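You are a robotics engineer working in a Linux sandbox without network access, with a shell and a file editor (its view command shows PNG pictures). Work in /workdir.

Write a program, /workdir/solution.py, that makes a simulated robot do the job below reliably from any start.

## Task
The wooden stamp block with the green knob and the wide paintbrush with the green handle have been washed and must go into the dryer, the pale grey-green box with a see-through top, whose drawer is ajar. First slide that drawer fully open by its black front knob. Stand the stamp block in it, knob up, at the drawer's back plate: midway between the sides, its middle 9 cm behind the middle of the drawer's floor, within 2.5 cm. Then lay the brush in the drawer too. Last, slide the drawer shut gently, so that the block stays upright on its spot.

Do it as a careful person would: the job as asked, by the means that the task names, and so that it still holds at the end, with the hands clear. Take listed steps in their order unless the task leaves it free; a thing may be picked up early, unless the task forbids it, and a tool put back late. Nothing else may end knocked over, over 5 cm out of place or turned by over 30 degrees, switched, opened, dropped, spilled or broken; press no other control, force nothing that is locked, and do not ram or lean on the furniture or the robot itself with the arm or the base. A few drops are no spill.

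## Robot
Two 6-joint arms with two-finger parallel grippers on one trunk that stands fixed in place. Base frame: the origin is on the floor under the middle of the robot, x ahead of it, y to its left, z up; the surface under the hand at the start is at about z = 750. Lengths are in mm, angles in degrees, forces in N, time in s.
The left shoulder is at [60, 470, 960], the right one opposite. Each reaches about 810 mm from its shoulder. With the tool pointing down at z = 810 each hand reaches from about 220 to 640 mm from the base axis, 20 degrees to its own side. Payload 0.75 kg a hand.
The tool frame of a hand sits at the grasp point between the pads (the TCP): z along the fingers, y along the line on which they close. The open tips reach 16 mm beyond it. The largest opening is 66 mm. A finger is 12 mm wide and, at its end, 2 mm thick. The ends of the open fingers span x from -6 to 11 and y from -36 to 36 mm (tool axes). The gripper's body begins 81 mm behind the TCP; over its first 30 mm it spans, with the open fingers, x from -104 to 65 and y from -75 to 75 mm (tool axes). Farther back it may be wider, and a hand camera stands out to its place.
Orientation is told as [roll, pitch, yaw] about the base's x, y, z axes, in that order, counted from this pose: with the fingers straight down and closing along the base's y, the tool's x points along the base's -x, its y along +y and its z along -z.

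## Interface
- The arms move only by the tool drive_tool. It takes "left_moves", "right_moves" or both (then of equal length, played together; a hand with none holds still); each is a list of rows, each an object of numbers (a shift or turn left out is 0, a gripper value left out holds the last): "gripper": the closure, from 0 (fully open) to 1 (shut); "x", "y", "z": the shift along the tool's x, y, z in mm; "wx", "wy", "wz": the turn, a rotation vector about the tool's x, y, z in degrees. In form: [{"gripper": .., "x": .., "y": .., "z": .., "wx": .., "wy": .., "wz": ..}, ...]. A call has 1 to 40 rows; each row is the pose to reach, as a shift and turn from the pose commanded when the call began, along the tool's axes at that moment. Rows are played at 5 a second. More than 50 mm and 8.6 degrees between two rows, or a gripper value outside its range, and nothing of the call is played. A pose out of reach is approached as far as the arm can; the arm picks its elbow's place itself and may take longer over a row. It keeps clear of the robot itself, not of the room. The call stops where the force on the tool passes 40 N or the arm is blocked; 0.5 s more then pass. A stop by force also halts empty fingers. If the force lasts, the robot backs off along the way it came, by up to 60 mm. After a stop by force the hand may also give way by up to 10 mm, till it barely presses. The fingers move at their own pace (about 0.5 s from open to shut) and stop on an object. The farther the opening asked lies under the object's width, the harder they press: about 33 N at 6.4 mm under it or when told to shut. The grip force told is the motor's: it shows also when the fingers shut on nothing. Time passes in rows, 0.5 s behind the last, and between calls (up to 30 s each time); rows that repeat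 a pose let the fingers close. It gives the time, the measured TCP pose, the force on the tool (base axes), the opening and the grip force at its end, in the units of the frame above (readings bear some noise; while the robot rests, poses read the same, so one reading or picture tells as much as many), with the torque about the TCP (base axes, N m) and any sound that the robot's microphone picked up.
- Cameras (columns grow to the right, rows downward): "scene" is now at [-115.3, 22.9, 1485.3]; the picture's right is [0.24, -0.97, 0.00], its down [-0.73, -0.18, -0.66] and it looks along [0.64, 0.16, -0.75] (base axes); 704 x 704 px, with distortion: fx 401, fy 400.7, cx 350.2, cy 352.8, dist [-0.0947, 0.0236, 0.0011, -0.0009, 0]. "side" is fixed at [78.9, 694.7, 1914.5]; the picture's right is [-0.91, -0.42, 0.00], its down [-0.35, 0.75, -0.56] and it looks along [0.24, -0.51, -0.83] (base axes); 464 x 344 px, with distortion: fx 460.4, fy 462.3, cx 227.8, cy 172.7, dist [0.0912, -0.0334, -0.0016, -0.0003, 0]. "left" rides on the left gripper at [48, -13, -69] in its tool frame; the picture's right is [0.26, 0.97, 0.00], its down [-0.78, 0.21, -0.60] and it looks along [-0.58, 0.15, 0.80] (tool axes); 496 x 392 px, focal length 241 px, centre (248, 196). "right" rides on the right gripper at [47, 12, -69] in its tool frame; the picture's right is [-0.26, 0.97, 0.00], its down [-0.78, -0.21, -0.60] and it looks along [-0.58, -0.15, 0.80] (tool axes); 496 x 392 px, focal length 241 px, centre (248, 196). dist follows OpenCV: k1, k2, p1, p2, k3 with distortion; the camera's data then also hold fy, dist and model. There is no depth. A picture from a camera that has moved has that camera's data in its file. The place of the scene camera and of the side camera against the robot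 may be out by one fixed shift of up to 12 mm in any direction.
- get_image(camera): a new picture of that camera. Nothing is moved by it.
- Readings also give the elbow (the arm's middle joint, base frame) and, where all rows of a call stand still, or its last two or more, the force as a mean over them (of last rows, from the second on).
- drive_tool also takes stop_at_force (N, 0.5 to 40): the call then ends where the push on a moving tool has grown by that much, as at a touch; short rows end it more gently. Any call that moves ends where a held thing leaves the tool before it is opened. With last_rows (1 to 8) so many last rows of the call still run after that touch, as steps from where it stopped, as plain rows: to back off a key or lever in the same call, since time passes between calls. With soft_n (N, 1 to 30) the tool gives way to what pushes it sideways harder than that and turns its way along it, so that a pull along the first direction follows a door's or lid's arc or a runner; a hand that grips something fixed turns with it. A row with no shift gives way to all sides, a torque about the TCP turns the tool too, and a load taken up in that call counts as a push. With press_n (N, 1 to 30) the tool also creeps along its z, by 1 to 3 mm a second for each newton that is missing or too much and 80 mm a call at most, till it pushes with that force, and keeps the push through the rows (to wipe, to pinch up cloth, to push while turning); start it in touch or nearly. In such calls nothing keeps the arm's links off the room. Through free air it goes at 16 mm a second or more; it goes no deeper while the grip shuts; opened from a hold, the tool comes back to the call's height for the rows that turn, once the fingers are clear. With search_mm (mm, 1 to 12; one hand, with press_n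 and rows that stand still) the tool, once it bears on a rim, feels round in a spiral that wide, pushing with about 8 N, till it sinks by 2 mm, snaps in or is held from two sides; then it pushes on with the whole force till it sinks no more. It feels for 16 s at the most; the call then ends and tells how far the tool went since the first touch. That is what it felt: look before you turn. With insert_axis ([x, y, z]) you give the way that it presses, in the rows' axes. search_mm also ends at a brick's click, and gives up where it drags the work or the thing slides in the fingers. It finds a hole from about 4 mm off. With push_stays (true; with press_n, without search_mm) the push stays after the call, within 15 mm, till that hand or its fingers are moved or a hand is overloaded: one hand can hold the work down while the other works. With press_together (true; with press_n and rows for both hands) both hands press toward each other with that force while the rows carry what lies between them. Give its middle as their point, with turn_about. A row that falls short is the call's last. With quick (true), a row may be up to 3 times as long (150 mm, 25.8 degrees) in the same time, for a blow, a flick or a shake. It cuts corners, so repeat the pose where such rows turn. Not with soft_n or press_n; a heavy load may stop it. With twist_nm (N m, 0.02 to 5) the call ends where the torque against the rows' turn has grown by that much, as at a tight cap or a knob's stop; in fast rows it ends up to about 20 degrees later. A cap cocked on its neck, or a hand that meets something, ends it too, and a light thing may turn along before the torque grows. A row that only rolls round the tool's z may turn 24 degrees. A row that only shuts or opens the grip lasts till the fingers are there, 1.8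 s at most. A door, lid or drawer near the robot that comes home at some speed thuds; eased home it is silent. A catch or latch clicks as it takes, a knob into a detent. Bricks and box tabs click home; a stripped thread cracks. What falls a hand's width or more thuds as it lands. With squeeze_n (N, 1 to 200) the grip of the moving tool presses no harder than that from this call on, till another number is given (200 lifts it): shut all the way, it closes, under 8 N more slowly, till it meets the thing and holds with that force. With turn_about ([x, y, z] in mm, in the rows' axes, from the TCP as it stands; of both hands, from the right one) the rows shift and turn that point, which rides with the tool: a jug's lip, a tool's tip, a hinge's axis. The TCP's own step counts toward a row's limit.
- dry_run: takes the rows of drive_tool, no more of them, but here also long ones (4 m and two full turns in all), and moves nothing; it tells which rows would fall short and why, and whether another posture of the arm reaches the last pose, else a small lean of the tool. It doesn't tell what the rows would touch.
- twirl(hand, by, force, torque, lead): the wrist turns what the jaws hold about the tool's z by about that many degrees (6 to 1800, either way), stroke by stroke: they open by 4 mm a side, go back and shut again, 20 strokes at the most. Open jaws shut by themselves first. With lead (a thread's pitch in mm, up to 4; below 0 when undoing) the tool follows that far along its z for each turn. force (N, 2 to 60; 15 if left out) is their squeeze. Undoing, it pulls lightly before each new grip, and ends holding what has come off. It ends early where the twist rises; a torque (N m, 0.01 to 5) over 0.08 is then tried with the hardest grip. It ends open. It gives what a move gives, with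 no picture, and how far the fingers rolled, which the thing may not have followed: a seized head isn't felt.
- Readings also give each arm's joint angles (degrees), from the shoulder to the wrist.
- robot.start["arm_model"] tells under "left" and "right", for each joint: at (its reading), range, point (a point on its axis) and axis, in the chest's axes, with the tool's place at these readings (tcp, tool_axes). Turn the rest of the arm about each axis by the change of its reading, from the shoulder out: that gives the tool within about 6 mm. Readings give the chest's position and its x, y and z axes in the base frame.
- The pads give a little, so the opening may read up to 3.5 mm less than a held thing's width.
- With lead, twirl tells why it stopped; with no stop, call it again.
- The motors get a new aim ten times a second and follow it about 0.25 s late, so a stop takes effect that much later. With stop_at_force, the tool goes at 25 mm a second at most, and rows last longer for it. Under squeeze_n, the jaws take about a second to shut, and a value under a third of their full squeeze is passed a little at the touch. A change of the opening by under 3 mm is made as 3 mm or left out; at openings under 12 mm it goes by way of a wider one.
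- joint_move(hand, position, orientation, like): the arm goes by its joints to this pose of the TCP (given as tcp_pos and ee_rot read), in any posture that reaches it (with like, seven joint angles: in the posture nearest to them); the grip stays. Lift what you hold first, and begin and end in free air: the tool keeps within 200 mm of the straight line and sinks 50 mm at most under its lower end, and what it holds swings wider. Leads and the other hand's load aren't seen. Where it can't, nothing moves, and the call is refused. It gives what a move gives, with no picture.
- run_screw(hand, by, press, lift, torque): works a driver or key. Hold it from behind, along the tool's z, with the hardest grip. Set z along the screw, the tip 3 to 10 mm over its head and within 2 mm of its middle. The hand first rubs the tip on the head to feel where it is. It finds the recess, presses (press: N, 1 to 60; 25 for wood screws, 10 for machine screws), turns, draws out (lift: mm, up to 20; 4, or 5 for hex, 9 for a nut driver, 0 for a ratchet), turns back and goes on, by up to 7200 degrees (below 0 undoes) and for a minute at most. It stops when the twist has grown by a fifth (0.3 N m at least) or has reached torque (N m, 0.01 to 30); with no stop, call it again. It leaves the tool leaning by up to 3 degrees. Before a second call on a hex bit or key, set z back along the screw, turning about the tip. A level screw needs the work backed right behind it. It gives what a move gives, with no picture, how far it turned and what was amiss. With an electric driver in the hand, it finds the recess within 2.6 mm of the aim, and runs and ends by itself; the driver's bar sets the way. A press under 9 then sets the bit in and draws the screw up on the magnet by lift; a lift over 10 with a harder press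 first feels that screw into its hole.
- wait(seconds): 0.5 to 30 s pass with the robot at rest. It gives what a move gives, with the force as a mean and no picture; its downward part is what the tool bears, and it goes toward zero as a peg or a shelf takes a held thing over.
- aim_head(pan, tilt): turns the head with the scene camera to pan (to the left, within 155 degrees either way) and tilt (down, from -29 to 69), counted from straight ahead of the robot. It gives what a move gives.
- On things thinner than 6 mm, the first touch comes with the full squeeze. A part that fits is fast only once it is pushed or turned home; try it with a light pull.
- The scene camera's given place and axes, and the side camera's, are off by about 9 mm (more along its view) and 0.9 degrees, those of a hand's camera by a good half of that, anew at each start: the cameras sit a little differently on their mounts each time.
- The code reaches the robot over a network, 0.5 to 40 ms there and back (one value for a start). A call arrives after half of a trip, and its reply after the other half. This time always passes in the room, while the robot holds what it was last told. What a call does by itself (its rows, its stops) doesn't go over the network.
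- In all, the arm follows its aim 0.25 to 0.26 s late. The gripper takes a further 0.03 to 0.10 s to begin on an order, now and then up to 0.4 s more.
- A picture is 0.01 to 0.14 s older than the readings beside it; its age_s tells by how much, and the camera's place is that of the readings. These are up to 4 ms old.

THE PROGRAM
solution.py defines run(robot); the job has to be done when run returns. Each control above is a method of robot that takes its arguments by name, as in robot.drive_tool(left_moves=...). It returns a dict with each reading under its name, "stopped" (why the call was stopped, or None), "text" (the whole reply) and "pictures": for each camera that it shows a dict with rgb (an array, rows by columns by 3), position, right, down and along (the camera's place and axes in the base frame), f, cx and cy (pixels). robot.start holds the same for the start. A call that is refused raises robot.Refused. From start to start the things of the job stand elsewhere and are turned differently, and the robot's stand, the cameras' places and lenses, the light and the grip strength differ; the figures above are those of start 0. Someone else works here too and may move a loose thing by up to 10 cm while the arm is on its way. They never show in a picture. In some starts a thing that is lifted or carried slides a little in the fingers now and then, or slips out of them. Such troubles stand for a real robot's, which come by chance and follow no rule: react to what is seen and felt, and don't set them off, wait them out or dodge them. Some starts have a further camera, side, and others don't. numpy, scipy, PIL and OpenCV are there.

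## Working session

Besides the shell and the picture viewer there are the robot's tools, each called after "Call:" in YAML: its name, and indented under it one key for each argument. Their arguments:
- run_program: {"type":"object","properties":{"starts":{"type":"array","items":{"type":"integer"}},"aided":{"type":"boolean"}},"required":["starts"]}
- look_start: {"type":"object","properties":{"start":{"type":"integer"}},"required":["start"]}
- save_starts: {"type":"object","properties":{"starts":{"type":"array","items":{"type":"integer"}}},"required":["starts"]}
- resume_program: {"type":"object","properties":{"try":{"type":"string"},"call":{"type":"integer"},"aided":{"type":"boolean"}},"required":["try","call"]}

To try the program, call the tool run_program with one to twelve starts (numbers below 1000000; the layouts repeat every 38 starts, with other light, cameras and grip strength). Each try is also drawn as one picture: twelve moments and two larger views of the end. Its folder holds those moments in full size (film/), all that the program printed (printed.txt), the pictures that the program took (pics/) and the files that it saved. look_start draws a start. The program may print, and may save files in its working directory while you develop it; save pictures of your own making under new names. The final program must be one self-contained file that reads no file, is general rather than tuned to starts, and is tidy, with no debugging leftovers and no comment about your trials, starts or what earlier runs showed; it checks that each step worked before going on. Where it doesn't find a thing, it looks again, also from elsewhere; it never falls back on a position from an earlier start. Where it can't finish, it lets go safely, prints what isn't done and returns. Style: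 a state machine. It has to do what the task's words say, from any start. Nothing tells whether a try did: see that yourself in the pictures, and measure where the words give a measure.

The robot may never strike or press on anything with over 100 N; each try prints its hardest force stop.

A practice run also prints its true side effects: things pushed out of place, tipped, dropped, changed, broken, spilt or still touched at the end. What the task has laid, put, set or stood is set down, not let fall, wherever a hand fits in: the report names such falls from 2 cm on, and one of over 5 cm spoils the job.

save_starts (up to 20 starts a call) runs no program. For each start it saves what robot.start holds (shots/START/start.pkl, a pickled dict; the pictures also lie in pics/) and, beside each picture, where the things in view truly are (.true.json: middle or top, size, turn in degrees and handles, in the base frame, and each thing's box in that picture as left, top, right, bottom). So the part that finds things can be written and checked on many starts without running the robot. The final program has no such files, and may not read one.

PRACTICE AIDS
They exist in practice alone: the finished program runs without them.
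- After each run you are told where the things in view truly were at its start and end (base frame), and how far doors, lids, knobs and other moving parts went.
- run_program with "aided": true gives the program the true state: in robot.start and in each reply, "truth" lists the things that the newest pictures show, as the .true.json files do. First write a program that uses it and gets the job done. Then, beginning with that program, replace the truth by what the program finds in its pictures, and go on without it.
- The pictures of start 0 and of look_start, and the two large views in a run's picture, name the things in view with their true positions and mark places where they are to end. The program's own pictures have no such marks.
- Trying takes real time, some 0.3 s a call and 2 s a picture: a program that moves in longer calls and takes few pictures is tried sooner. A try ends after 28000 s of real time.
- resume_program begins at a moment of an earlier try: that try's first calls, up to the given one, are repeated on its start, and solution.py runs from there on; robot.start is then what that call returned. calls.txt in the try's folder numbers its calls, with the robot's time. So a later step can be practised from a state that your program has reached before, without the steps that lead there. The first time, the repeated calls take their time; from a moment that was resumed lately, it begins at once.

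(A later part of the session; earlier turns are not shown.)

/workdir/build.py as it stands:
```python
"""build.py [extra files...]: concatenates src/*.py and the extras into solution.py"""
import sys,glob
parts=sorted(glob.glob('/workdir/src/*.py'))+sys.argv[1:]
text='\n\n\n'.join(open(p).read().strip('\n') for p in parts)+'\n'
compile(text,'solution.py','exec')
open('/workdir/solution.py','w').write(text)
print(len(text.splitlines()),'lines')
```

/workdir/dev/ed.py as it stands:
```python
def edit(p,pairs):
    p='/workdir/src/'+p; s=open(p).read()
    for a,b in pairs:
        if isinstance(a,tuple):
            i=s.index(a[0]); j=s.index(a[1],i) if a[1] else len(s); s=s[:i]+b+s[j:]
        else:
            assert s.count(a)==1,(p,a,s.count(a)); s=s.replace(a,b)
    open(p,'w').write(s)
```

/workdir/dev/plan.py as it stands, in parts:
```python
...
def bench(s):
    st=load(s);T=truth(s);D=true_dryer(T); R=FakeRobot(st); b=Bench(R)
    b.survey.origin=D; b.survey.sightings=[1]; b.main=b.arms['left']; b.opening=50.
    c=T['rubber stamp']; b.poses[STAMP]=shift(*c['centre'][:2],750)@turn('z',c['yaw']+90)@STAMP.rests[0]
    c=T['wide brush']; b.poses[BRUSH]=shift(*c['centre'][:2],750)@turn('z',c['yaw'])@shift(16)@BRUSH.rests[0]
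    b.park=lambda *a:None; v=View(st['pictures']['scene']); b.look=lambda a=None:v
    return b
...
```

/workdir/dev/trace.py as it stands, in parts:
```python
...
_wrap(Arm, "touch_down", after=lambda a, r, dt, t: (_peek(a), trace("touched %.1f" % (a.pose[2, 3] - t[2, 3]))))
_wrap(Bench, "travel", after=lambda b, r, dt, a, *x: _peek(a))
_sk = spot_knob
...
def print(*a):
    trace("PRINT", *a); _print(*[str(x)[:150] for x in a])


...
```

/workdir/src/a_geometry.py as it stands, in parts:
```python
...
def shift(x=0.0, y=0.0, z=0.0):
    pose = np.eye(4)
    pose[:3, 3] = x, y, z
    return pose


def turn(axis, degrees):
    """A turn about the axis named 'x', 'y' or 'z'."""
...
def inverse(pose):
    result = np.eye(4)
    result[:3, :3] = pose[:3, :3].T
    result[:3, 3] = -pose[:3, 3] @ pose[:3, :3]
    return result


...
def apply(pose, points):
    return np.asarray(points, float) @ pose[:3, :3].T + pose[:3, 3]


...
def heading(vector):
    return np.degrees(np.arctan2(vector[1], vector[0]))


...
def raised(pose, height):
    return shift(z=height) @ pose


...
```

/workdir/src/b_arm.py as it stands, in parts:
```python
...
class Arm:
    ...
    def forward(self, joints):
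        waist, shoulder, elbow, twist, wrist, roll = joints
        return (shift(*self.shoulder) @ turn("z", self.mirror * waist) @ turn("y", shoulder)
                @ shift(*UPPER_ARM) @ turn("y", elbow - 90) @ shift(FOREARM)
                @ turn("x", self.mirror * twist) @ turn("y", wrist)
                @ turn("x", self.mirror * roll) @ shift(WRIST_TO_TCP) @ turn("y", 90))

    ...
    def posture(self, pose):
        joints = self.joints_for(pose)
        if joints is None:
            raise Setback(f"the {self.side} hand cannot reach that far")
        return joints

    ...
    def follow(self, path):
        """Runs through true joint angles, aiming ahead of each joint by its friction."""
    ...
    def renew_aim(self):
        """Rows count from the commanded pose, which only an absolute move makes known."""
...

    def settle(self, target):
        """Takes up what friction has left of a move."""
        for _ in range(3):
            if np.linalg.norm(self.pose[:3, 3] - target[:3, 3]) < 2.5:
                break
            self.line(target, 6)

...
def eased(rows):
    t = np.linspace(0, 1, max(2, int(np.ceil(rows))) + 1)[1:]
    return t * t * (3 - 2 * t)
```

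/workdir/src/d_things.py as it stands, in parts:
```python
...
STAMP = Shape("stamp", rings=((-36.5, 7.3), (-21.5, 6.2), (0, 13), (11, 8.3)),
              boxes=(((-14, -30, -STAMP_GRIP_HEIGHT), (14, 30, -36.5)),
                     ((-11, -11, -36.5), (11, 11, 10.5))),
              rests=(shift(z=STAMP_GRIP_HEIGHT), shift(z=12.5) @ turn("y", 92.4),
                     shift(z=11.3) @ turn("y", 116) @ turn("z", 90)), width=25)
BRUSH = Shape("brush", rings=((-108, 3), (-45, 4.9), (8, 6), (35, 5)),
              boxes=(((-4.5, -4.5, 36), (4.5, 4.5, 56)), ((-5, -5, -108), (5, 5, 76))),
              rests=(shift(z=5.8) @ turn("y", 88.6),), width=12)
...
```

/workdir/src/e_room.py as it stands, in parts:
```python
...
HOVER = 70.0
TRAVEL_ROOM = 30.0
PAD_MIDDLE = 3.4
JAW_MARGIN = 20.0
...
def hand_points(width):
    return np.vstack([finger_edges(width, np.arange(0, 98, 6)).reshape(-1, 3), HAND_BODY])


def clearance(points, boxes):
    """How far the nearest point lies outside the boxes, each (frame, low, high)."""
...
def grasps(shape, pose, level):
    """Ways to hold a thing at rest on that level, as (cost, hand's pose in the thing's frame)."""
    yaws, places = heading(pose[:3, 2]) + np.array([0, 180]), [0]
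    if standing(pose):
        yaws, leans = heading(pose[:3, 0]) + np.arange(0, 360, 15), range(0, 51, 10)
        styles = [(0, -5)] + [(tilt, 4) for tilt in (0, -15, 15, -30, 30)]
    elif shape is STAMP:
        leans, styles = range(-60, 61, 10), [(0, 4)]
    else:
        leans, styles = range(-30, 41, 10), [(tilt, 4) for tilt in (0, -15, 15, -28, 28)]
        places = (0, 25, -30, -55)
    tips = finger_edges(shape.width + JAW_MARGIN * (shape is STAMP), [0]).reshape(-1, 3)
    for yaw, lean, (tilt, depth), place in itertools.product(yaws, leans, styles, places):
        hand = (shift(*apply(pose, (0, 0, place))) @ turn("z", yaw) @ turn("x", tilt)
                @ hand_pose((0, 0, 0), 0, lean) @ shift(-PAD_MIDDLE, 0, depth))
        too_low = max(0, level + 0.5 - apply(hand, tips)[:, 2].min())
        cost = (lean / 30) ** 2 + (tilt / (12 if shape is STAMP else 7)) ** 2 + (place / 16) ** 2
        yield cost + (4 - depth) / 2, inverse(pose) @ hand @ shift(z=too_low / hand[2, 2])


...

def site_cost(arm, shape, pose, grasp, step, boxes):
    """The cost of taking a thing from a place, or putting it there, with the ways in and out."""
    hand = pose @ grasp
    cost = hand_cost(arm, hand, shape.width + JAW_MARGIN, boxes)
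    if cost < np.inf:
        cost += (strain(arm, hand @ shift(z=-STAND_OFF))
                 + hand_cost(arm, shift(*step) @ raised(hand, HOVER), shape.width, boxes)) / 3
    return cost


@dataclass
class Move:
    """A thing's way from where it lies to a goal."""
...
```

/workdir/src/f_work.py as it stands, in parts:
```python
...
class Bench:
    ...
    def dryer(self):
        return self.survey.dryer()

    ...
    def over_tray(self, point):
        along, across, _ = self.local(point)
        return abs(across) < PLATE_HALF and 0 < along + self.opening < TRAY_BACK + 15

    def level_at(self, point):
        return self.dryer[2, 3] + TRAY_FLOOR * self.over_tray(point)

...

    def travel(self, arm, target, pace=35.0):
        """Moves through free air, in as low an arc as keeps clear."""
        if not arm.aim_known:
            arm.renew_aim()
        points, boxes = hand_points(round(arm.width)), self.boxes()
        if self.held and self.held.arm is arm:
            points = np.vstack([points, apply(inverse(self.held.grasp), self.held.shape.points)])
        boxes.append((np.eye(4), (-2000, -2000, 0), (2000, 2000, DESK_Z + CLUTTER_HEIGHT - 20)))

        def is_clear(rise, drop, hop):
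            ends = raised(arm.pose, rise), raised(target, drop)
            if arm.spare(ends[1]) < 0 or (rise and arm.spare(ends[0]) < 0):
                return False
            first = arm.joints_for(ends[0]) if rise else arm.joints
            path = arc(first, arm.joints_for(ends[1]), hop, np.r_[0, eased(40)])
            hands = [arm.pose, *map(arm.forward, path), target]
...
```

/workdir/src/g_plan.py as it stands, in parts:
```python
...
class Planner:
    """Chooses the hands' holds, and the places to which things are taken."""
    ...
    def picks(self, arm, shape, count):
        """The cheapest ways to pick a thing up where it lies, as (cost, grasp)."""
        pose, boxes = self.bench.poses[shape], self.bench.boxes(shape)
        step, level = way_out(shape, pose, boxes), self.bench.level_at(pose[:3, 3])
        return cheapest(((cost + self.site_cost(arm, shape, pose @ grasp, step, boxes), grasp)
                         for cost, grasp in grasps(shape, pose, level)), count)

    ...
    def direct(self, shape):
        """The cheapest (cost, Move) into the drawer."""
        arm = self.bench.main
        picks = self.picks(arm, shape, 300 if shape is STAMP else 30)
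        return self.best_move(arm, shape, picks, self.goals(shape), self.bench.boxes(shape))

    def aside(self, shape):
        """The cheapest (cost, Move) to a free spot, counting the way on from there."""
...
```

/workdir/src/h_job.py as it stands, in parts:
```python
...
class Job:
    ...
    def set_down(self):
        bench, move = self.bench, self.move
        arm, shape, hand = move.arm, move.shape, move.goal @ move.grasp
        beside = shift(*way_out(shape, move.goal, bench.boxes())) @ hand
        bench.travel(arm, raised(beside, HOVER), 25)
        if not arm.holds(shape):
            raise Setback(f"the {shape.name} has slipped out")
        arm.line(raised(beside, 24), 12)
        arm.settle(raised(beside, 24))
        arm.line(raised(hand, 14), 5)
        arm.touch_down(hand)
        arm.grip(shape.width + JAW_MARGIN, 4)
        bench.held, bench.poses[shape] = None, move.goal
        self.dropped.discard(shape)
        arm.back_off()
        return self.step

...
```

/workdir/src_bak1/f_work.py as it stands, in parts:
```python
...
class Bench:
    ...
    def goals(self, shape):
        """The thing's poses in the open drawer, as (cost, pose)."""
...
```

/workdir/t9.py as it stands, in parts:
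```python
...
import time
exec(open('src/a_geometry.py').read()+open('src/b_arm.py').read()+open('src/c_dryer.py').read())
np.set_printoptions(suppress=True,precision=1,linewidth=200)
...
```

```bash
cd /workdir/dev && python3 - <<'E'
from ed import edit
edit('f_work.py',[("""        points, boxes = hand_points(round(arm.width)), self.boxes()
        if self.held and self.held.arm is arm:
            points = np.vstack([points, apply(inverse(self.held.grasp), self.held.shape.points)])
        boxes.append(""","""        points, boxes = self.moving_points(arm), self.boxes()
        boxes.append("""),
("""    def travel(self, arm, target, pace=35.0):
""","""    def moving_points(self, arm):
        \"\"\"The hand and what it holds, in the tool's frame.\"\"\"
        points = [hand_points(round(arm.width))]
        if self.held and self.held.arm is arm:
            points.append(apply(inverse(self.held.grasp), self.held.shape.points))
        return np.vstack(points)

    def carry(self, arm, target):
        \"\"\"Takes the held thing to a pose on a straight track, no higher than keeps it clear.\"\"\"
        if not arm.aim_known:
            arm.renew_aim()
        points, boxes, lifts = self.moving_points(arm), self.boxes(), np.arange(0, 200, 5)
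        hands = np.array([*map(arm.forward, np.linspace(arm.joints, arm.posture(target), 40))])
        hands[:, :3, 3] = track = np.linspace(arm.pose[:3, 3], target[:3, 3], 40)
        needs = [next((lift for lift in lifts
                       if clearance(apply(raised(hand, lift), points), boxes) > CARRY_ROOM), 1000)
                 for hand in hands]
        slopes = 1.5 * np.linalg.norm(track[:, None] - track, axis=2)
        hands = [*map(raised, hands, np.max(needs - slopes, axis=1)), target]
        if min(map(arm.spare, hands)) > 0:
            arm.run_through([*map(arm.posture, hands)], 25)
        else:
            self.travel(arm, target, 25)

    def travel(self, arm, target, pace=35.0):
""")])
edit('b_arm.py',[("""    def settle(self, target):""","""    def run_through(self, postures, pace):
        \"\"\"A move through a row of joint angles that eases in and out.\"\"\"
        postures = np.array([self.joints, *postures])
        places = np.array([self.forward(joints)[:3, 3] for joints in postures])
        steps = np.maximum(np.linalg.norm(np.diff(places, axis=0), axis=1),
                           5 * np.abs(np.diff(postures, axis=0)).max(1))
        gone = np.r_[0, np.cumsum(steps)]
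        marks = gone[-1] * eased(1.5 * gone[-1] / pace)
        self.follow(np.transpose([np.interp(marks, gone, angles) for angles in postures.T]))

    def settle(self, target):""")])
edit('e_room.py',[("TRAVEL_ROOM = 30.0\n","TRAVEL_ROOM, CARRY_ROOM = 30.0, 22.0\n"),
(("def site_cost(arm, shape, pose, grasp, step, boxes):","@dataclass\nclass Move"),""),
("leans, styles = range(-60, 61, 10), [(0, 4)]","leans, styles = range(-60, 61, 10), [(tilt, 4) for tilt in (0, -15, 15, -30, 30)]")])
edit('h_job.py',[("bench.travel(arm, raised(beside, HOVER), 25)","bench.carry(arm, raised(beside, HOVER))")])
E
cat > fallen.py <<'E'
from plan import *
rng=np.random.default_rng(int(sys.argv[1])); n=int(sys.argv[2]); names=sys.argv[3:] or ['stamp']
for it in range(n):
    s=int(rng.integers(38)); b=bench(s); P=Planner(b); b.opening=205.; sh=STAMP if rng.choice(names)=='stamp' else BRUSH
    if sh is STAMP: b.poses.pop(BRUSH)
    else: b.poses[STAMP]=P.goals(STAMP)[0][1]
    while 1:
        u,v=rng.uniform(-330,10),rng.uniform(-170,125); p=b.dryer@shift(u,v); k=rng.choice([1,1,1,1,2,0]) if sh is STAMP else 0
        pose=shift(*p[:2,3],b.level_at(p[:3,3]))@turn('z',rng.uniform(0,360))@sh.rests[k]; pts=apply(pose,sh.points)
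        if clearance(pts,b.boxes(sh))>0 and len({bool(b.over_tray(q)) for q in pts[::7]})==1 and pts[:,0].min()>170: break
    b.poses[sh]=pose; t=time.time(); pk=P.picks(b.main,sh,1); c,m=P.direct(sh)
    a=P.aside(sh)[0] if c>9 else 0
    q=inverse(b.dryer)@pose
    print(f"{s:2} {sh.name} rest{k} ({u:.0f},{v:.0f}) hz{heading(q[:3,2]):.0f} tray{int(b.over_tray(pose[:3,3]))} pick {pk[0][0] if pk else 999:.0f} direct {c:.0f} aside {a:.0f}", '<<<<' if min(c,a)==np.inf else '',flush=True)
E
(timeout 500 python3 fallen.py 1 30 > /tmp/f1.txt &  timeout 500 python3 fallen.py 2 30 > /tmp/f2.txt; wait); cat /tmp/f1.txt /tmp/f2.txt | awk '{print}' | cut -c1-90
```

```text
17 stamp rest1 (-261,-93) hz101 tray0 pick 2 direct inf aside inf <<<<
28 stamp rest0 (-146,-88) hz0 tray1 pick 0 direct 3 aside 0 
12 stamp rest2 (-66,11) hz-31 tray1 pick 2 direct inf aside inf <<<<
34 stamp rest1 (-150,-34) hz-129 tray1 pick 41 direct inf aside inf <<<<
 2 stamp rest2 (-40,5) hz-58 tray1 pick 7 direct inf aside inf <<<<
 9 stamp rest0 (-157,-19) hz0 tray1 pick 3 direct 19 aside 16 
28 stamp rest2 (-51,32) hz69 tray1 pick 2 direct inf aside inf <<<<
29 stamp rest0 (-237,-168) hz0 tray0 pick 2 direct 20 aside 7 
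24 stamp rest1 (-322,29) hz-29 tray0 pick 0 direct inf aside inf <<<<
36 stamp rest2 (-29,25) hz43 tray1 pick 3 direct inf aside inf <<<<
25 stamp rest2 (-258,75) hz23 tray0 pick 2 direct inf aside inf <<<<
29 stamp rest2 (-274,-59) hz114 tray0 pick 2 direct inf aside inf <<<<
 1 stamp rest2 (-269,-53) hz2 tray0 pick 0 direct inf aside inf <<<<
24 stamp rest1 (-35,16) hz-68 tray1 pick 5 direct inf aside inf <<<<
10 stamp rest1 (-247,-94) hz93 tray0 pick 6 direct inf aside inf <<<<
 2 stamp rest2 (-71,36) hz135 tray1 pick 4 direct inf aside inf <<<<
 4 stamp rest1 (-187,26) hz-149 tray1 pick 68 direct 78 aside inf 
17 stamp rest1 (-72,6) hz-112 tray1 pick 16 direct inf aside inf <<<<
34 stamp rest1 (-285,-21) hz-77 tray0 pick 2 direct inf aside inf <<<<
36 stamp rest1 (-69,-15) hz9 tray1 pick 2 direct inf aside inf <<<<
 3 stamp rest2 (-288,46) hz141 tray0 pick 2 direct inf aside inf <<<<
 7 stamp rest1 (-251,78) hz-9 tray0 pick 3 direct inf aside inf <<<<
14 stamp rest1 (-117,35) hz111 tray1 pick 1 direct 50 aside inf 
19 stamp rest1 (-72,-64) hz-129 tray1 pick 7 direct inf aside inf <<<<
24 stamp rest1 (-324,-80) hz94 tray0 pick 0 direct inf aside inf <<<<
37 stamp rest1 (-61,9) hz-96 tray1 pick 2 direct inf aside inf <<<<
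32 stamp rest2 (-304,114) hz-166 tray0 pick 0 direct inf aside inf <<<<
20 stamp rest1 (-266,29) hz57 tray0 pick 2 direct inf aside inf <<<<
21 stamp rest2 (-314,-118) hz-167 tray0 pick 0 direct inf aside inf <<<<
 7 stamp rest0 (-102,79) hz0 tray1 pick 0 direct 5 aside 0 
31 stamp rest1 (-229,70) hz33 tray0 pick 67 direct inf aside inf <<<<
12 stamp rest1 (-183,27) hz107 tray1 pick 12 direct inf aside inf <<<<
 8 stamp rest1 (-266,-68) hz-39 tray0 pick 4 direct inf aside inf <<<<
19 stamp rest0 (-66,-76) hz0 tray1 pick 2 direct 5 aside 0 
35 stamp rest1 (-29,31) hz-54 tray1 pick 6 direct inf aside inf <<<<
22 stamp rest0 (-48,-23) hz0 tray1 pick 2 direct 13 aside 8 
24 stamp rest1 (-317,37) hz-37 tray0 pick 0 direct inf aside inf <<<<
17 stamp rest0 (-70,-50) hz0 tray1 pick 4 direct 57 aside 17 
37 stamp rest1 (-268,8) hz41 tray0 pick 3 direct inf aside inf <<<<
 3 stamp rest1 (-75,-1) hz-138 tray1 pick 2 direct 78 aside inf 
 7 stamp rest1 (-63,-166) hz107 tray0 pick 999 direct inf aside inf <<<<
18 stamp rest0 (-328,-126) hz0 tray0 pick 0 direct 6 aside 0 
 7 stamp rest1 (-227,11) hz-33 tray0 pick 52 direct inf aside inf <<<<
10 stamp rest1 (-68,-151) hz67 tray0 pick 96 direct inf aside inf <<<<
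 3 stamp rest0 (-301,-95) hz0 tray0 pick 0 direct 4 aside 0 
 1 stamp rest1 (-144,64) hz-9 tray1 pick 3 direct inf aside inf <<<<
15 stamp rest1 (-140,41) hz69 tray1 pick 1 direct 6 aside 0 
18 stamp rest1 (-232,-139) hz1 tray0 pick 3 direct inf aside inf <<<<
 0 stamp rest1 (-130,15) hz-111 tray1 pick 0 direct 71 aside inf 
11 stamp rest0 (-248,-125) hz0 tray0 pick 0 direct 4 aside 0 
14 stamp rest1 (-230,22) hz-17 tray0 pick 10 direct inf aside inf <<<<
 0 stamp rest1 (-154,30) hz178 tray1 pick 0 direct 76 aside inf 
21 stamp rest0 (-263,-151) hz0 tray0 pick 0 direct 7 aside 0 
31 stamp rest2 (-325,63) hz-33 tray0 pick 2 direct inf aside inf <<<<
27 stamp rest1 (-238,41) hz-18 tray0 pick 69 direct inf aside inf <<<<
 9 stamp rest2 (-77,-158) hz102 tray0 pick 999 direct inf aside inf <<<<
26 stamp rest1 (-268,66) hz102 tray0 pick 2 direct inf aside inf <<<<
23 stamp rest2 (-240,-167) hz-39 tray0 pick 9 direct inf aside inf <<<<
 8 stamp rest0 (-272,-125) hz0 tray0 pick 0 direct 3 aside 0 
10 stamp rest1 (-247,7) hz83 tray0 pick 8 direct inf aside inf <<<<
```

```bash
cd /workdir && sed -i 's/^_wrap(Bench, "travel", after=lambda b, r, dt, a, \*x: _peek(a))/_wrap(Bench, "carry", after=lambda b, r, dt, a, *x: (trace("carried peak %.0f" % max(a.forward(j + a.offsets)[2, 3] - 750 for j in MOVES[-1]["path"])), _peek(a)))/' dev/trace.py && grep -n carried dev/trace.py | cut -c1-80 && python3 build.py dev/trace.py && cat dev/st.sh
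```

```text
73:_wrap(Bench, "carry", after=lambda b, r, dt, a, *x: (trace("carried peak %.0f
1819 lines
#!/bin/bash
for r in /workdir/runs/$1*; do echo -n "$(basename $r): "; grep -E "touched|PRINT|felt" $r/trace.txt | awk '{ if ($4=="touched") printf " %s%s", substr($3,1,1), $5; else if ($4=="felt") {if ($5!="True") printf " nofeel(%s)", $3} else if ($5=="Could") printf " X" } END {print ""}'; done
```

Call:
run_program:
  starts: [63,64,65,66,67,70,71,72,73,74,75,68]
  aided: true

```text
start 63: the program ran to its end; ended at 382 s after 200 calls; force stops 0; side effects: none; picture: runs/015_start63/film.png
truly, at the start (base frame, mm): dryer drawer middle [636.0, 135.0, 782.0], slid to 50.0 (shut 0.0, open 205.0); rubber stamp middle [285.0, 118.0, 783.0], turned -90.0 degrees; dryer tray top [682.0, 135.0, 765.0], turned -90.0 degrees; wide brush middle [314.0, -200.0, 756.0], turned 142.0 degrees; gesso cup middle [520.0, -70.0, 771.0], turned -90.0 degrees; gesso pump middle [659.0, -165.0, 923.0], slid to -0.0 (shut 0.0, open 13.0)
truly, at the end (base frame, mm): dryer drawer middle [686.0, 135.0, 782.0], slid to -0.0 (shut 0.0, open 205.0); rubber stamp middle [812.0, 130.0, 800.0], turned 101.0 degrees; wide brush middle [692.0, 136.0, 773.0], turned 91.0 degrees; paint rag middle [292.0, -655.0, 751.0], its own corners [[200.0, -589.0, 751.0], [230.0, -747.0, 753.0], [384.0, -722.0, 753.0], [359.0, -564.0, 751.0]], 100% lying open; wheel head middle [535.0, -480.0, 789.0], turned to -0.0 degrees (shut 0.0, open 360.0); banding wheel middle [535.0, -480.0, 765.0], turned -90.0 degrees; half-done ring painting middle [490.0, -685.0, 752.0], turned -96.0 degrees
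truly, parts that move: dryer drawer slides from 0 (shut) to 205 (open) mm: 50 at the start, -0 to 205 on the way, -0 at the end; gesso pump slides from 0 (shut) to 13 (open) mm: -0 at the start, -0 to -0 on the way, -0 at the end; wheel head turns from 0 (shut) to 360 (open) degrees: -0 at the start, -0 to -0 on the way, -0 at the end; dryer dial turns from 0 (shut) to 180 (open) degrees: 0 at the start, 0 to 0 on the way, 0 at the end; dryer fan turns from 0 (shut) to 360 (open) degrees: 0 at the start, -0.1 to 0 on the way, -0.1 at the end; mixer cup slides from 0 (shut) to 4 (open) mm: -0 at the start, -0 to -0 on the way, -0 at the end; mixer counterweight turns from 0 (shut) to 360 (open) degrees: 0 at the start, 0 to 0 on the way, 0 at the end
Could not pick a thing up: the brush has moved
Could not pick a thing up: the brush has moved
Done: the stamp stands on its spot and the brush lies in the shut drawer.

start 64: the program ran to its end; ended at 318 s after 198 calls; force stops 0; side effects: none; picture: runs/015_start64/film.png
truly, at the start (base frame, mm): dryer drawer middle [637.0, 185.0, 782.0], slid to 50.0 (shut 0.0, open 205.0); rubber stamp middle [327.0, 220.0, 783.0], turned -90.0 degrees; dryer tray top [682.0, 185.0, 765.0], turned -90.0 degrees; wide brush middle [326.0, 93.0, 756.0], turned -151.0 degrees; gesso cup middle [520.0, -20.0, 771.0], turned -90.0 degrees; gesso pump middle [659.0, -115.0, 923.0], slid to -0.0 (shut 0.0, open 13.0); mixing cup middle [620.0, -15.0, 771.0], turned -90.0 degrees; practice canvas board middle [535.0, -245.0, 752.0], turned -86.0 degrees
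truly, at the end (base frame, mm): dryer drawer middle [686.0, 185.0, 782.0], slid to 0.1 (shut 0.0, open 205.0); rubber stamp middle [815.0, 185.0, 800.0], turned -90.0 degrees; dryer tray top [732.0, 185.0, 765.0], turned -90.0 degrees; wide brush middle [708.0, 188.0, 773.0], turned 90.0 degrees; paint rag middle [292.0, -605.0, 751.0], its own corners [[200.0, -539.0, 751.0], [230.0, -697.0, 753.0], [384.0, -672.0, 753.0], [359.0, -514.0, 751.0]], 100% lying open; wheel head middle [535.0, -430.0, 789.0], turned to -0.0 degrees (shut 0.0, open 360.0); half-done ring painting middle [490.0, -635.0, 752.0], turned -96.0 degrees; banding wheel middle [535.0, -430.0, 765.0], turned -90.0 degrees
truly, parts that move: dryer drawer slides from 0 (shut) to 205 (open) mm: 50 at the start, 0.1 to 205 on the way, 0.1 at the end; gesso pump slides from 0 (shut) to 13 (open) mm: -0 at the start, -0 to -0 on the way, -0 at the end; wheel head turns from 0 (shut) to 360 (open) degrees: -0 at the start, -0 to -0 on the way, -0 at the end; mixer power button slides from 0 (shut) to 2 (open) mm: -0 at the start, -0 to -0 on the way, -0 at the end; mixer cup slides from 0 (shut) to 4 (open) mm: -0 at the start, -0 to -0 on the way, -0 at the end; dryer dial turns from 0 (shut) to 180 (open) degrees: 0 at the start, 0 to 0 on the way, 0 at the end; dryer fan turns from 0 (shut) to 360 (open) degrees: 0 at the start, 0 to 0 on the way, -0 at the end; mixer counterweight turns from 0 (shut) to 360 (open) degrees: 0 at the start, 0 to 0 on the way, 0 at the end
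Done: the stamp stands on its spot and the brush lies in the shut drawer.

start 65: the program ran to its end; ended at 281 s after 152 calls; force stops 0; side effects: none; picture: runs/015_start65/film.png
truly, at the start (base frame, mm): dryer drawer middle [708.0, 192.0, 782.0], slid to 50.0 (shut 0.0, open 205.0); rubber stamp middle [474.0, -45.0, 783.0], turned -45.0 degrees; dryer tray top [740.0, 224.0, 765.0], turned -45.0 degrees; wide brush middle [391.0, -74.0, 756.0], turned -38.0 degrees
truly, at the end (base frame, mm): dryer drawer middle [744.0, 226.0, 782.0], slid to 0.0 (shut 0.0, open 205.0); rubber stamp middle [835.0, 308.0, 800.0], turned -33.0 degrees; dryer tray top [776.0, 258.0, 765.0], turned -45.0 degrees; wide brush middle [744.0, 229.0, 773.0], turned -59.0 degrees
truly, parts that move: dryer drawer slides from 0 (shut) to 205 (open) mm: 50 at the start, 0 to 205 on the way, 0 at the end; pen drawer slides from 0 (shut) to 300 (open) mm: 0 at the start, 0 to 0 on the way, 0 at the end; dryer fan turns from 0 (shut) to 360 (open) degrees: 0 at the start, 0 to 0.1 on the way, -0 at the end; dryer dial turns from 0 (shut) to 180 (open) degrees: 0 at the start, 0 to 0 on the way, 0 at the end; gesso pump slides from 0 (shut) to 13 (open) mm: -0 at the start, -0 to -0 on the way, -0 at the end; mixer cup slides from 0 (shut) to 4 (open) mm: -0 at the start, -0 to -0 on the way, -0 at the end; mixer counterweight turns from 0 (shut) to 360 (open) degrees: 0 at the start, 0 to 0 on the way, 0 at the end
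Done: the stamp stands on its spot and the brush lies in the shut drawer.

start 66: the program ran to its end; ended at 336 s after 206 calls; force stops 0; side effects: none; picture: runs/015_start66/film.png
truly, at the start (base frame, mm): dryer drawer middle [586.0, 185.0, 782.0], slid to 50.0 (shut 0.0, open 205.0); rubber stamp middle [283.0, 208.0, 783.0], turned -90.0 degrees; dryer tray top [632.0, 185.0, 765.0], turned -90.0 degrees; wide brush middle [306.0, -180.0, 756.0], turned 86.0 degrees; gesso cup middle [470.0, -20.0, 771.0], turned -90.0 degrees; gesso pump middle [609.0, -115.0, 923.0], slid to -0.0 (shut 0.0, open 13.0); mixing cup middle [570.0, -15.0, 771.0], turned -90.0 degrees; practice canvas board middle [485.0, -245.0, 752.0], turned -86.0 degrees; gesso bottle middle [620.0, -115.0, 820.0], turned -90.0 degrees; paint dryer middle [710.0, 185.0, 802.0], turned -90.0 degrees
truly, at the end (base frame, mm): dryer drawer middle [636.0, 185.0, 782.0], slid to 0.2 (shut 0.0, open 205.0); rubber stamp middle [765.0, 185.0, 800.0], turned -89.0 degrees; dryer tray top [681.0, 185.0, 765.0], turned -90.0 degrees; wide brush middle [660.0, 189.0, 773.0], turned 76.0 degrees; paint rag middle [242.0, -605.0, 751.0], its own corners [[150.0, -539.0, 751.0], [180.0, -697.0, 753.0], [334.0, -672.0, 753.0], [309.0, -514.0, 751.0]], 100% lying open; wheel head middle [485.0, -430.0, 789.0], turned to -0.0 degrees (shut 0.0, open 360.0); half-done ring painting middle [440.0, -635.0, 752.0], turned -96.0 degrees
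truly, parts that move: dryer drawer slides from 0 (shut) to 205 (open) mm: 50 at the start, 0.2 to 205 on the way, 0.2 at the end; gesso pump slides from 0 (shut) to 13 (open) mm: -0 at the start, -0 to -0 on the way, -0 at the end; wheel head turns from 0 (shut) to 360 (open) degrees: -0 at the start, -0 to -0 on the way, -0 at the end; dryer dial turns from 0 (shut) to 180 (open) degrees: 0 at the start, 0 to 0 on the way, 0 at the end; mixer cup slides from 0 (shut) to 4 (open) mm: -0 at the start, -0 to -0 on the way, -0 at the end; mixer counterweight turns from 0 (shut) to 360 (open) degrees: 0 at the start, 0 to 0 on the way, 0 at the end; dryer fan turns from 0 (shut) to 360 (open) degrees: 0 at the start, -0.1 to 0 on the way, -0.1 at the end
Done: the stamp stands on its spot and the brush lies in the shut drawer.

start 67: the program ran to its end; ended at 315 s after 181 calls; force stops 0; side effects: none; picture: runs/015_start67/film.png
truly, at the start (base frame, mm): dryer drawer middle [637.0, 135.0, 782.0], slid to 50.0 (shut 0.0, open 205.0); rubber stamp middle [283.0, 111.0, 783.0], turned -90.0 degrees; dryer tray top [682.0, 135.0, 765.0], turned -90.0 degrees; wide brush middle [356.0, -104.0, 756.0], turned 89.0 degrees; gesso cup middle [520.0, -70.0, 771.0], turned -90.0 degrees; gesso pump middle [659.0, -165.0, 923.0], slid to -0.0 (shut 0.0, open 13.0); mixing cup middle [620.0, -65.0, 771.0], turned -90.0 degrees; practice canvas board middle [535.0, -295.0, 752.0], turned -86.0 degrees; gesso bottle middle [670.0, -165.0, 820.0], turned -90.0 degrees
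truly, at the end (base frame, mm): dryer drawer middle [686.0, 135.0, 782.0], slid to 0.1 (shut 0.0, open 205.0); rubber stamp middle [818.0, 134.0, 800.0], turned 90.0 degrees; dryer tray top [732.0, 135.0, 765.0], turned -90.0 degrees; wide brush middle [689.0, 136.0, 773.0], turned 90.0 degrees; paint rag middle [292.0, -655.0, 751.0], its own corners [[200.0, -589.0, 751.0], [230.0, -747.0, 753.0], [384.0, -722.0, 753.0], [359.0, -564.0, 751.0]], 100% lying open; wheel head middle [535.0, -480.0, 789.0], turned to -0.0 degrees (shut 0.0, open 360.0); banding wheel middle [535.0, -480.0, 765.0], turned -90.0 degrees; half-done ring painting middle [490.0, -685.0, 752.0], turned -96.0 degrees
truly, parts that move: dryer drawer slides from 0 (shut) to 205 (open) mm: 50 at the start, 0.1 to 205 on the way, 0.1 at the end; gesso pump slides from 0 (shut) to 13 (open) mm: -0 at the start, -0 to -0 on the way, -0 at the end; wheel head turns from 0 (shut) to 360 (open) degrees: -0 at the start, -0 to -0 on the way, -0 at the end; dryer dial turns from 0 (shut) to 180 (open) degrees: 0 at the start, 0 to 0 on the way, 0 at the end; mixer power button slides from 0 (shut) to 2 (open) mm: -0 at the start, -0 to -0 on the way, -0 at the end; dryer fan turns from 0 (shut) to 360 (open) degrees: 0 at the start, 0 to 0 on the way, -0 at the end; mixer cup slides from 0 (shut) to 4 (open) mm: -0 at the start, -0 to -0 on the way, -0 at the end; mixer counterweight turns from 0 (shut) to 360 (open) degrees: 0 at the start, 0 to 0 on the way, 0 at the end
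Done: the stamp stands on its spot and the brush lies in the shut drawer.

start 70: the program ran to its end; ended at 299 s after 174 calls; force stops 0; side effects: none; picture: runs/015_start70/film.png
truly, at the start (base frame, mm): dryer drawer middle [686.0, 135.0, 782.0], slid to 50.0 (shut 0.0, open 205.0); rubber stamp middle [333.0, 109.0, 783.0], turned -90.0 degrees; dryer tray top [732.0, 135.0, 765.0], turned -90.0 degrees; wide brush middle [530.0, 137.0, 756.0], turned -149.0 degrees; gesso cup middle [570.0, -70.0, 771.0], turned -90.0 degrees; gesso pump middle [709.0, -165.0, 923.0], slid to -0.0 (shut 0.0, open 13.0); mixing cup middle [670.0, -65.0, 771.0], turned -90.0 degrees; practice canvas board middle [585.0, -295.0, 752.0], turned -86.0 degrees; gesso bottle middle [720.0, -165.0, 820.0], turned -90.0 degrees
truly, at the end (base frame, mm): dryer drawer middle [736.0, 135.0, 782.0], slid to 0.1 (shut 0.0, open 205.0); rubber stamp middle [864.0, 132.0, 800.0], turned -101.0 degrees; dryer tray top [782.0, 135.0, 765.0], turned -90.0 degrees; wide brush middle [765.0, 137.0, 773.0], turned 91.0 degrees; paint rag middle [342.0, -655.0, 751.0], its own corners [[250.0, -589.0, 751.0], [280.0, -747.0, 753.0], [434.0, -722.0, 753.0], [409.0, -564.0, 751.0]], 100% lying open; wheel head middle [585.0, -480.0, 789.0], turned to -0.0 degrees (shut 0.0, open 360.0)
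truly, parts that move: dryer drawer slides from 0 (shut) to 205 (open) mm: 50 at the start, 0.1 to 205 on the way, 0.1 at the end; gesso pump slides from 0 (shut) to 13 (open) mm: -0 at the start, -0 to -0 on the way, -0 at the end; wheel head turns from 0 (shut) to 360 (open) degrees: -0 at the start, -0 to -0 on the way, -0 at the end; mixer power button slides from 0 (shut) to 2 (open) mm: -0 at the start, -0 to -0 on the way, -0 at the end; mixer cup slides from 0 (shut) to 4 (open) mm: -0 at the start, -0 to -0 on the way, -0 at the end; mixer counterweight turns from 0 (shut) to 360 (open) degrees: 0 at the start, 0 to 0 on the way, 0 at the end; dryer dial turns from 0 (shut) to 180 (open) degrees: 0 at the start, 0 to 0 on the way, 0 at the end; dryer fan turns from 0 (shut) to 360 (open) degrees: 0 at the start, 0 to 0 on the way, 0 at the end
Done: the stamp stands on its spot and the brush lies in the shut drawer.

start 71: the program ran to its end; ended at 220 s after 134 calls; force stops 0; side effects: none; picture: runs/015_start71/film.png
truly, at the start (base frame, mm): dryer drawer middle [636.0, 135.0, 782.0], slid to 50.0 (shut 0.0, open 205.0); rubber stamp middle [280.0, 166.0, 783.0], turned -90.0 degrees; dryer tray top [682.0, 135.0, 765.0], turned -90.0 degrees; wide brush middle [249.0, -24.0, 756.0], turned 121.0 degrees; gesso cup middle [520.0, -70.0, 771.0], turned -90.0 degrees; gesso pump middle [659.0, -165.0, 923.0], slid to -0.0 (shut 0.0, open 13.0); mixing cup middle [620.0, -65.0, 771.0], turned -90.0 degrees; gesso bottle middle [670.0, -165.0, 820.0], turned -90.0 degrees; practice canvas board middle [535.0, -295.0, 752.0], turned -86.0 degrees
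truly, at the end (base frame, mm): dryer drawer middle [686.0, 135.0, 782.0], slid to 0.2 (shut 0.0, open 205.0); rubber stamp middle [808.0, 130.0, 800.0], turned 105.0 degrees; dryer tray top [731.0, 135.0, 765.0], turned -90.0 degrees; wide brush middle [688.0, 136.0, 773.0], turned 90.0 degrees; paint rag middle [292.0, -655.0, 751.0], its own corners [[200.0, -589.0, 751.0], [230.0, -747.0, 753.0], [384.0, -722.0, 753.0], [359.0, -564.0, 751.0]], 100% lying open; wheel head middle [535.0, -480.0, 789.0], turned to -0.0 degrees (shut 0.0, open 360.0); banding wheel middle [535.0, -480.0, 765.0], turned -90.0 degrees; half-done ring painting middle [490.0, -685.0, 752.0], turned -96.0 degrees
truly, parts that move: dryer drawer slides from 0 (shut) to 205 (open) mm: 50 at the start, 0.2 to 205 on the way, 0.2 at the end; gesso pump slides from 0 (shut) to 13 (open) mm: -0 at the start, -0 to -0 on the way, -0 at the end; wheel head turns from 0 (shut) to 360 (open) degrees: -0 at the start, -0 to -0 on the way, -0 at the end; mixer power button slides from 0 (shut) to 2 (open) mm: -0 at the start, -0 to -0 on the way, -0 at the end; mixer cup slides from 0 (shut) to 4 (open) mm: -0 at the start, -0 to -0 on the way, -0 at the end; dryer dial turns from 0 (shut) to 180 (open) degrees: 0 at the start, 0 to 0 on the way, 0 at the end; mixer counterweight turns from 0 (shut) to 360 (open) degrees: 0 at the start, 0 to 0 on the way, 0 at the end; dryer fan turns from 0 (shut) to 360 (open) degrees: 0 at the start, -0.1 to 0 on the way, -0.1 at the end
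Done: the stamp stands on its spot and the brush lies in the shut drawer.

start 72: the program ran to its end; ended at 355 s after 195 calls; force stops 0; side effects: none; picture: runs/015_start72/film.png
truly, at the start (base frame, mm): dryer drawer middle [686.0, 135.0, 782.0], slid to 50.0 (shut 0.0, open 205.0); rubber stamp middle [391.0, 127.0, 783.0], turned -90.0 degrees; dryer tray top [732.0, 135.0, 765.0], turned -90.0 degrees; wide brush middle [447.0, -186.0, 756.0], turned 71.0 degrees; gesso cup middle [570.0, -70.0, 771.0], turned -90.0 degrees; gesso pump middle [709.0, -165.0, 923.0], slid to -0.0 (shut 0.0, open 13.0); mixing cup middle [670.0, -65.0, 771.0], turned -90.0 degrees; practice canvas board middle [585.0, -295.0, 752.0], turned -86.0 degrees; gesso bottle middle [720.0, -165.0, 820.0], turned -90.0 degrees
truly, at the end (base frame, mm): dryer drawer middle [736.0, 135.0, 782.0], slid to 0.0 (shut 0.0, open 205.0); rubber stamp middle [864.0, 133.0, 800.0], turned -102.0 degrees; dryer tray top [782.0, 135.0, 765.0], turned -90.0 degrees; wide brush middle [767.0, 135.0, 773.0], turned 91.0 degrees; paint rag middle [342.0, -655.0, 751.0], its own corners [[250.0, -589.0, 751.0], [280.0, -747.0, 753.0], [434.0, -722.0, 753.0], [409.0, -564.0, 751.0]], 100% lying open; wheel head middle [585.0, -480.0, 789.0], turned to -0.0 degrees (shut 0.0, open 360.0)
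truly, parts that move: dryer drawer slides from 0 (shut) to 205 (open) mm: 50 at the start, 0 to 205 on the way, 0 at the end; gesso pump slides from 0 (shut) to 13 (open) mm: -0 at the start, -0 to -0 on the way, -0 at the end; wheel head turns from 0 (shut) to 360 (open) degrees: -0 at the start, -0 to -0 on the way, -0 at the end; mixer power button slides from 0 (shut) to 2 (open) mm: -0 at the start, -0 to -0 on the way, -0 at the end; dryer fan turns from 0 (shut) to 360 (open) degrees: 0 at the start, 0 to 0 on the way, -0 at the end; dryer dial turns from 0 (shut) to 180 (open) degrees: 0 at the start, 0 to 0 on the way, 0 at the end; mixer cup slides from 0 (shut) to 4 (open) mm: -0 at the start, -0 to -0 on the way, -0 at the end; mixer counterweight turns from 0 (shut) to 360 (open) degrees: 0 at the start, 0 to 0 on the way, 0 at the end
Could not pick a thing up: the brush has moved
Done: the stamp stands on its spot and the brush lies in the shut drawer.

start 73: the program ran to its end; ended at 289 s after 173 calls; force stops 0; side effects: none; picture: runs/015_start73/film.png
truly, at the start (base frame, mm): dryer drawer middle [687.0, 135.0, 782.0], slid to 50.0 (shut 0.0, open 205.0); rubber stamp middle [350.0, 150.0, 783.0], turned -90.0 degrees; dryer tray top [732.0, 135.0, 765.0], turned -90.0 degrees; wide brush middle [538.0, 70.0, 756.0], turned -118.0 degrees; gesso cup middle [570.0, -70.0, 771.0], turned -90.0 degrees; gesso pump middle [709.0, -165.0, 923.0], slid to -0.0 (shut 0.0, open 13.0); mixing cup middle [670.0, -65.0, 771.0], turned -90.0 degrees; practice canvas board middle [585.0, -295.0, 752.0], turned -86.0 degrees; gesso bottle middle [720.0, -165.0, 820.0], turned -90.0 degrees
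truly, at the end (base frame, mm): dryer drawer middle [736.0, 135.0, 782.0], slid to 0.1 (shut 0.0, open 205.0); rubber stamp middle [862.0, 134.0, 800.0], turned -99.0 degrees; dryer tray top [782.0, 135.0, 765.0], turned -90.0 degrees; wide brush middle [764.0, 141.0, 773.0], turned 90.0 degrees; paint rag middle [342.0, -655.0, 751.0], its own corners [[250.0, -589.0, 751.0], [280.0, -747.0, 753.0], [434.0, -722.0, 753.0], [409.0, -564.0, 751.0]], 100% lying open; wheel head middle [585.0, -480.0, 789.0], turned to -0.0 degrees (shut 0.0, open 360.0)
truly, parts that move: dryer drawer slides from 0 (shut) to 205 (open) mm: 50 at the start, 0.1 to 205 on the way, 0.1 at the end; gesso pump slides from 0 (shut) to 13 (open) mm: -0 at the start, -0 to -0 on the way, -0 at the end; wheel head turns from 0 (shut) to 360 (open) degrees: -0 at the start, -0 to -0 on the way, -0 at the end; mixer power button slides from 0 (shut) to 2 (open) mm: -0 at the start, -0 to -0 on the way, -0 at the end; dryer dial turns from 0 (shut) to 180 (open) degrees: 0 at the start, 0 to 0 on the way, 0 at the end; mixer cup slides from 0 (shut) to 4 (open) mm: -0 at the start, -0 to -0 on the way, -0 at the end; mixer counterweight turns from 0 (shut) to 360 (open) degrees: 0 at the start, 0 to 0 on the way, 0 at the end; dryer fan turns from 0 (shut) to 360 (open) degrees: 0 at the start, -0.1 to 0 on the way, -0.1 at the end
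Done: the stamp stands on its spot and the brush lies in the shut drawer.

start 74: the program ran to its end; ended at 346 s after 200 calls; force stops 0; side effects: none; picture: runs/015_start74/film.png
truly, at the start (base frame, mm): dryer drawer middle [637.0, 334.0, 782.0], slid to 50.0 (shut 0.0, open 205.0); rubber stamp middle [423.0, 130.0, 783.0], turned -45.0 degrees; dryer tray top [669.0, 366.0, 765.0], turned -45.0 degrees; wide brush middle [442.0, -76.0, 756.0], turned 117.0 degrees; pen drawer middle [613.0, -37.0, 667.0], slid to 0.0 (shut 0.0, open 300.0); gesso cup middle [700.0, 106.0, 771.0], turned -45.0 degrees
truly, at the end (base frame, mm): dryer drawer middle [672.0, 369.0, 782.0], slid to -0.0 (shut 0.0, open 205.0); rubber stamp middle [763.0, 462.0, 800.0], turned -45.0 degrees; dryer tray top [704.0, 401.0, 765.0], turned -45.0 degrees; wide brush middle [687.0, 394.0, 773.0], turned 135.0 degrees
truly, parts that move: dryer drawer slides from 0 (shut) to 205 (open) mm: 50 at the start, -0 to 205 on the way, -0 at the end; pen drawer slides from 0 (shut) to 300 (open) mm: 0 at the start, 0 to 0 on the way, 0 at the end; gesso pump slides from 0 (shut) to 13 (open) mm: -0 at the start, -0 to -0 on the way, -0 at the end; dryer dial turns from 0 (shut) to 180 (open) degrees: 0 at the start, 0 to 0 on the way, 0 at the end; dryer fan turns from 0 (shut) to 360 (open) degrees: 0 at the start, -0.2 to 0 on the way, -0.2 at the end; mixer cup slides from 0 (shut) to 4 (open) mm: -0 at the start, -0 to -0 on the way, -0 at the end; mixer counterweight turns from 0 (shut) to 360 (open) degrees: 0 at the start, 0 to 0 on the way, 0 at the end
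Could not pick a thing up: the brush is no longer there
Done: the stamp stands on its spot and the brush lies in the shut drawer.

start 75: the program ran to its end; ended at 227 s after 132 calls; force stops 0; side effects: none; picture: runs/015_start75/film.png
truly, at the start (base frame, mm): dryer drawer middle [637.0, 185.0, 782.0], slid to 50.0 (shut 0.0, open 205.0); rubber stamp middle [319.0, 215.0, 783.0], turned -90.0 degrees; dryer tray top [682.0, 185.0, 765.0], turned -90.0 degrees; wide brush middle [325.0, 64.0, 756.0], turned 130.0 degrees; gesso cup middle [520.0, -20.0, 771.0], turned -90.0 degrees; gesso pump middle [659.0, -115.0, 923.0], slid to -0.0 (shut 0.0, open 13.0); mixing cup middle [620.0, -15.0, 771.0], turned -90.0 degrees; gesso bottle middle [670.0, -115.0, 820.0], turned -90.0 degrees; practice canvas board middle [535.0, -245.0, 752.0], turned -86.0 degrees
truly, at the end (base frame, mm): dryer drawer middle [686.0, 185.0, 782.0], slid to -0.0 (shut 0.0, open 205.0); rubber stamp middle [820.0, 183.0, 800.0], turned -90.0 degrees; dryer tray top [732.0, 185.0, 765.0], turned -90.0 degrees; wide brush middle [714.0, 187.0, 773.0], turned 91.0 degrees; paint rag middle [292.0, -605.0, 751.0], its own corners [[200.0, -539.0, 751.0], [230.0, -697.0, 753.0], [384.0, -672.0, 753.0], [359.0, -514.0, 751.0]], 100% lying open; wheel head middle [535.0, -430.0, 789.0], turned to -0.0 degrees (shut 0.0, open 360.0); half-done ring painting middle [490.0, -635.0, 752.0], turned -96.0 degrees; banding wheel middle [535.0, -430.0, 765.0], turned -90.0 degrees
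truly, parts that move: dryer drawer slides from 0 (shut) to 205 (open) mm: 50 at the start, 0 to 205 on the way, -0 at the end; gesso pump slides from 0 (shut) to 13 (open) mm: -0 at the start, -0 to -0 on the way, -0 at the end; wheel head turns from 0 (shut) to 360 (open) degrees: -0 at the start, -0 to -0 on the way, -0 at the end; mixer power button slides from 0 (shut) to 2 (open) mm: -0 at the start, -0 to -0 on the way, -0 at the end; dryer dial turns from 0 (shut) to 180 (open) degrees: 0 at the start, 0 to 0 on the way, 0 at the end; dryer fan turns from 0 (shut) to 360 (open) degrees: 0 at the start, -0.1 to 0 on the way, -0.1 at the end; mixer cup slides from 0 (shut) to 4 (open) mm: -0 at the start, -0 to -0 on the way, -0 at the end; mixer counterweight turns from 0 (shut) to 360 (open) degrees: 0 at the start, 0 to 0 on the way, 0 at the end
Done: the stamp stands on its spot and the brush lies in the shut drawer.

start 68: the program ran to its end; ended at 306 s after 174 calls; force stops 0; side effects: none; picture: runs/015_start68/film.png
truly, at the start (base frame, mm): dryer drawer middle [686.0, 135.0, 782.0], slid to 50.0 (shut 0.0, open 205.0); rubber stamp middle [337.0, 106.0, 783.0], turned -90.0 degrees; dryer tray top [732.0, 135.0, 765.0], turned -90.0 degrees; wide brush middle [505.0, 35.0, 756.0], turned 165.0 degrees; gesso cup middle [570.0, -70.0, 771.0], turned -90.0 degrees
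truly, at the end (base frame, mm): dryer drawer middle [736.0, 135.0, 782.0], slid to -0.0 (shut 0.0, open 205.0); rubber stamp middle [861.0, 137.0, 800.0], turned -102.0 degrees; dryer tray top [782.0, 135.0, 765.0], turned -90.0 degrees; wide brush middle [765.0, 136.0, 773.0], turned 91.0 degrees; paint rag middle [342.0, -655.0, 751.0], its own corners [[250.0, -589.0, 751.0], [280.0, -747.0, 753.0], [434.0, -722.0, 753.0], [409.0, -564.0, 751.0]], 100% lying open; wheel head middle [585.0, -480.0, 789.0], turned to -0.0 degrees (shut 0.0, open 360.0)
truly, parts that move: dryer drawer slides from 0 (shut) to 205 (open) mm: 50 at the start, -0 to 205 on the way, -0 at the end; wheel head turns from 0 (shut) to 360 (open) degrees: -0 at the start, -0 to -0 on the way, -0 at the end; gesso pump slides from 0 (shut) to 13 (open) mm: -0 at the start, -0 to -0 on the way, -0 at the end; dryer fan turns from 0 (shut) to 360 (open) degrees: 0 at the start, 0 to 0.1 on the way, 0.1 at the end; dryer dial turns from 0 (shut) to 180 (open) degrees: 0 at the start, 0 to 0 on the way, 0 at the end; mixer cup slides from 0 (shut) to 4 (open) mm: -0 at the start, -0 to -0 on the way, -0 at the end; mixer power button slides from 0 (shut) to 2 (open) mm: -0 at the start, -0 to -0 on the way, -0 at the end; mixer counterweight turns from 0 (shut) to 360 (open) degrees: 0 at the start, 0 to 0 on the way, 0 at the end
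Done: the stamp stands on its spot and the brush lies in the shut drawer.
```

```bash
cd /workdir; dev/st.sh 015; for r in runs/015_*; do echo -n "$r "; grep carried $r/trace.txt | awk '{printf " %s", $6}'; echo; done; grep -h "heard\|stopped" runs/015_*/trace.txt | sed 's/.*{/{/' | sort | uniq -c; cat dev/inh.py
```

```text
runs/015_start63  185 86 146
runs/015_start64  127 180 142
runs/015_start65  189 215
runs/015_start66  182 87 145
runs/015_start67  183 87 146
runs/015_start68  134 180 143
runs/015_start70  162 180 142
runs/015_start71  187 143
runs/015_start72  189 134 145
runs/015_start73  90 181 144
runs/015_start74  184 91 150
runs/015_start75  180 149
     12 {'heard': 'click'}
"""inh.py RUNS: how the green patch of a held thing shifts between the pictures of a carry"""
from lib import *
runs=[os.path.basename(p) for a in sys.argv[1:] for p in sorted(glob.glob('/workdir/runs/'+a+'*'))]
rows=[]
for run in runs:
    G,V=logviews(run); first=None
    for i,(v,e) in enumerate(zip(V,G['views'])):
        if not e['held'] or not v.arm: first=None; continue
        sh=STAMP if e['held'][0]=='stamp' else BRUSH; hand=v.pose@inverse(v.arm.mount)
        w,c=silhouette(v,sh,hand@inverse(e['held'][1])); roi=np.zeros_like(v.clear); roi[w]=c>.5; roi=cv2.dilate(roi,np.ones((41,41)))
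        m=(green_mask(v)>0)&(roi>0)
        if first is None: first=(i,v,m); continue
        iou=(m&first[2]).sum()/((m|first[2]).sum()+1); rows.append((iou,run,first[0],i,first[1].rgb,v.rgb))
rows.sort(key=lambda r:r[0]); print(' '.join('%.2f'%r[0] for r in rows))
ims=[];lab=[]; seen=set()
for r in rows:
    if (r[1],r[2]) in seen or len(seen)>7: continue
    seen.add((r[1],r[2])); ims+=[r[4],r[5]]; lab+=[f'{r[1]} {r[2]}',f'{r[3]} {r[0]:.2f}']
mont(ims,4,'/workdir/v/a.png',.6,lab)bash: dev/st.sh: Permission denied
```

```bash
cd /workdir && bash dev/st.sh 015; cd dev; python3 inh.py 015
```

```text
015_start63:  S5.5 X X P0.5 S1.5 P0.4 S2.2
015_start64:  P-1.0 S-1.2 S1.1 P-0.7 S0.2
015_start65:  S0.5 P-2.2 S-4.6
015_start66:  S-0.3 P0.2 S0.9 P-1.1 S-0.0
015_start67:  S1.2 P-0.2 S-0.0 P0.5 S1.3
015_start68:  P2.6 S0.8 S0.2 P0.5 S2.5
015_start70:  P0.4 S-1.5 S4.1 P-0.3 S1.5
015_start71:  S-2.3 P1.7 S1.4
015_start72:  S1.0 X P3.8 S2.8 P0.9 S1.7
015_start73:  P3.1 S0.1 S-2.3 P1.1 S0.3
015_start74:  S0.9 X P2.4 S1.3 P0.4 S-0.2
015_start75:  S2.2 P0.9 S1.6
0.58 0.59 0.66 0.67 0.68 0.68 0.70 0.73 0.74 0.74 0.74 0.74 0.74 0.75 0.79 0.80 0.80 0.83 0.83 0.83 0.83 0.84 0.84 0.84 0.84 0.85 0.85 0.85 0.86 0.86 0.86 0.87 0.87 0.88 0.88 0.88 0.89 0.89 0.89 0.90 0.90 0.90 0.90 0.91 0.92 0.92 0.92 0.93 0.93 0.93 0.93 0.93 0.93 0.93 0.94 0.94 0.95 0.95 0.95 0.95 0.95 0.95 0.96 0.96 0.97 0.97
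```

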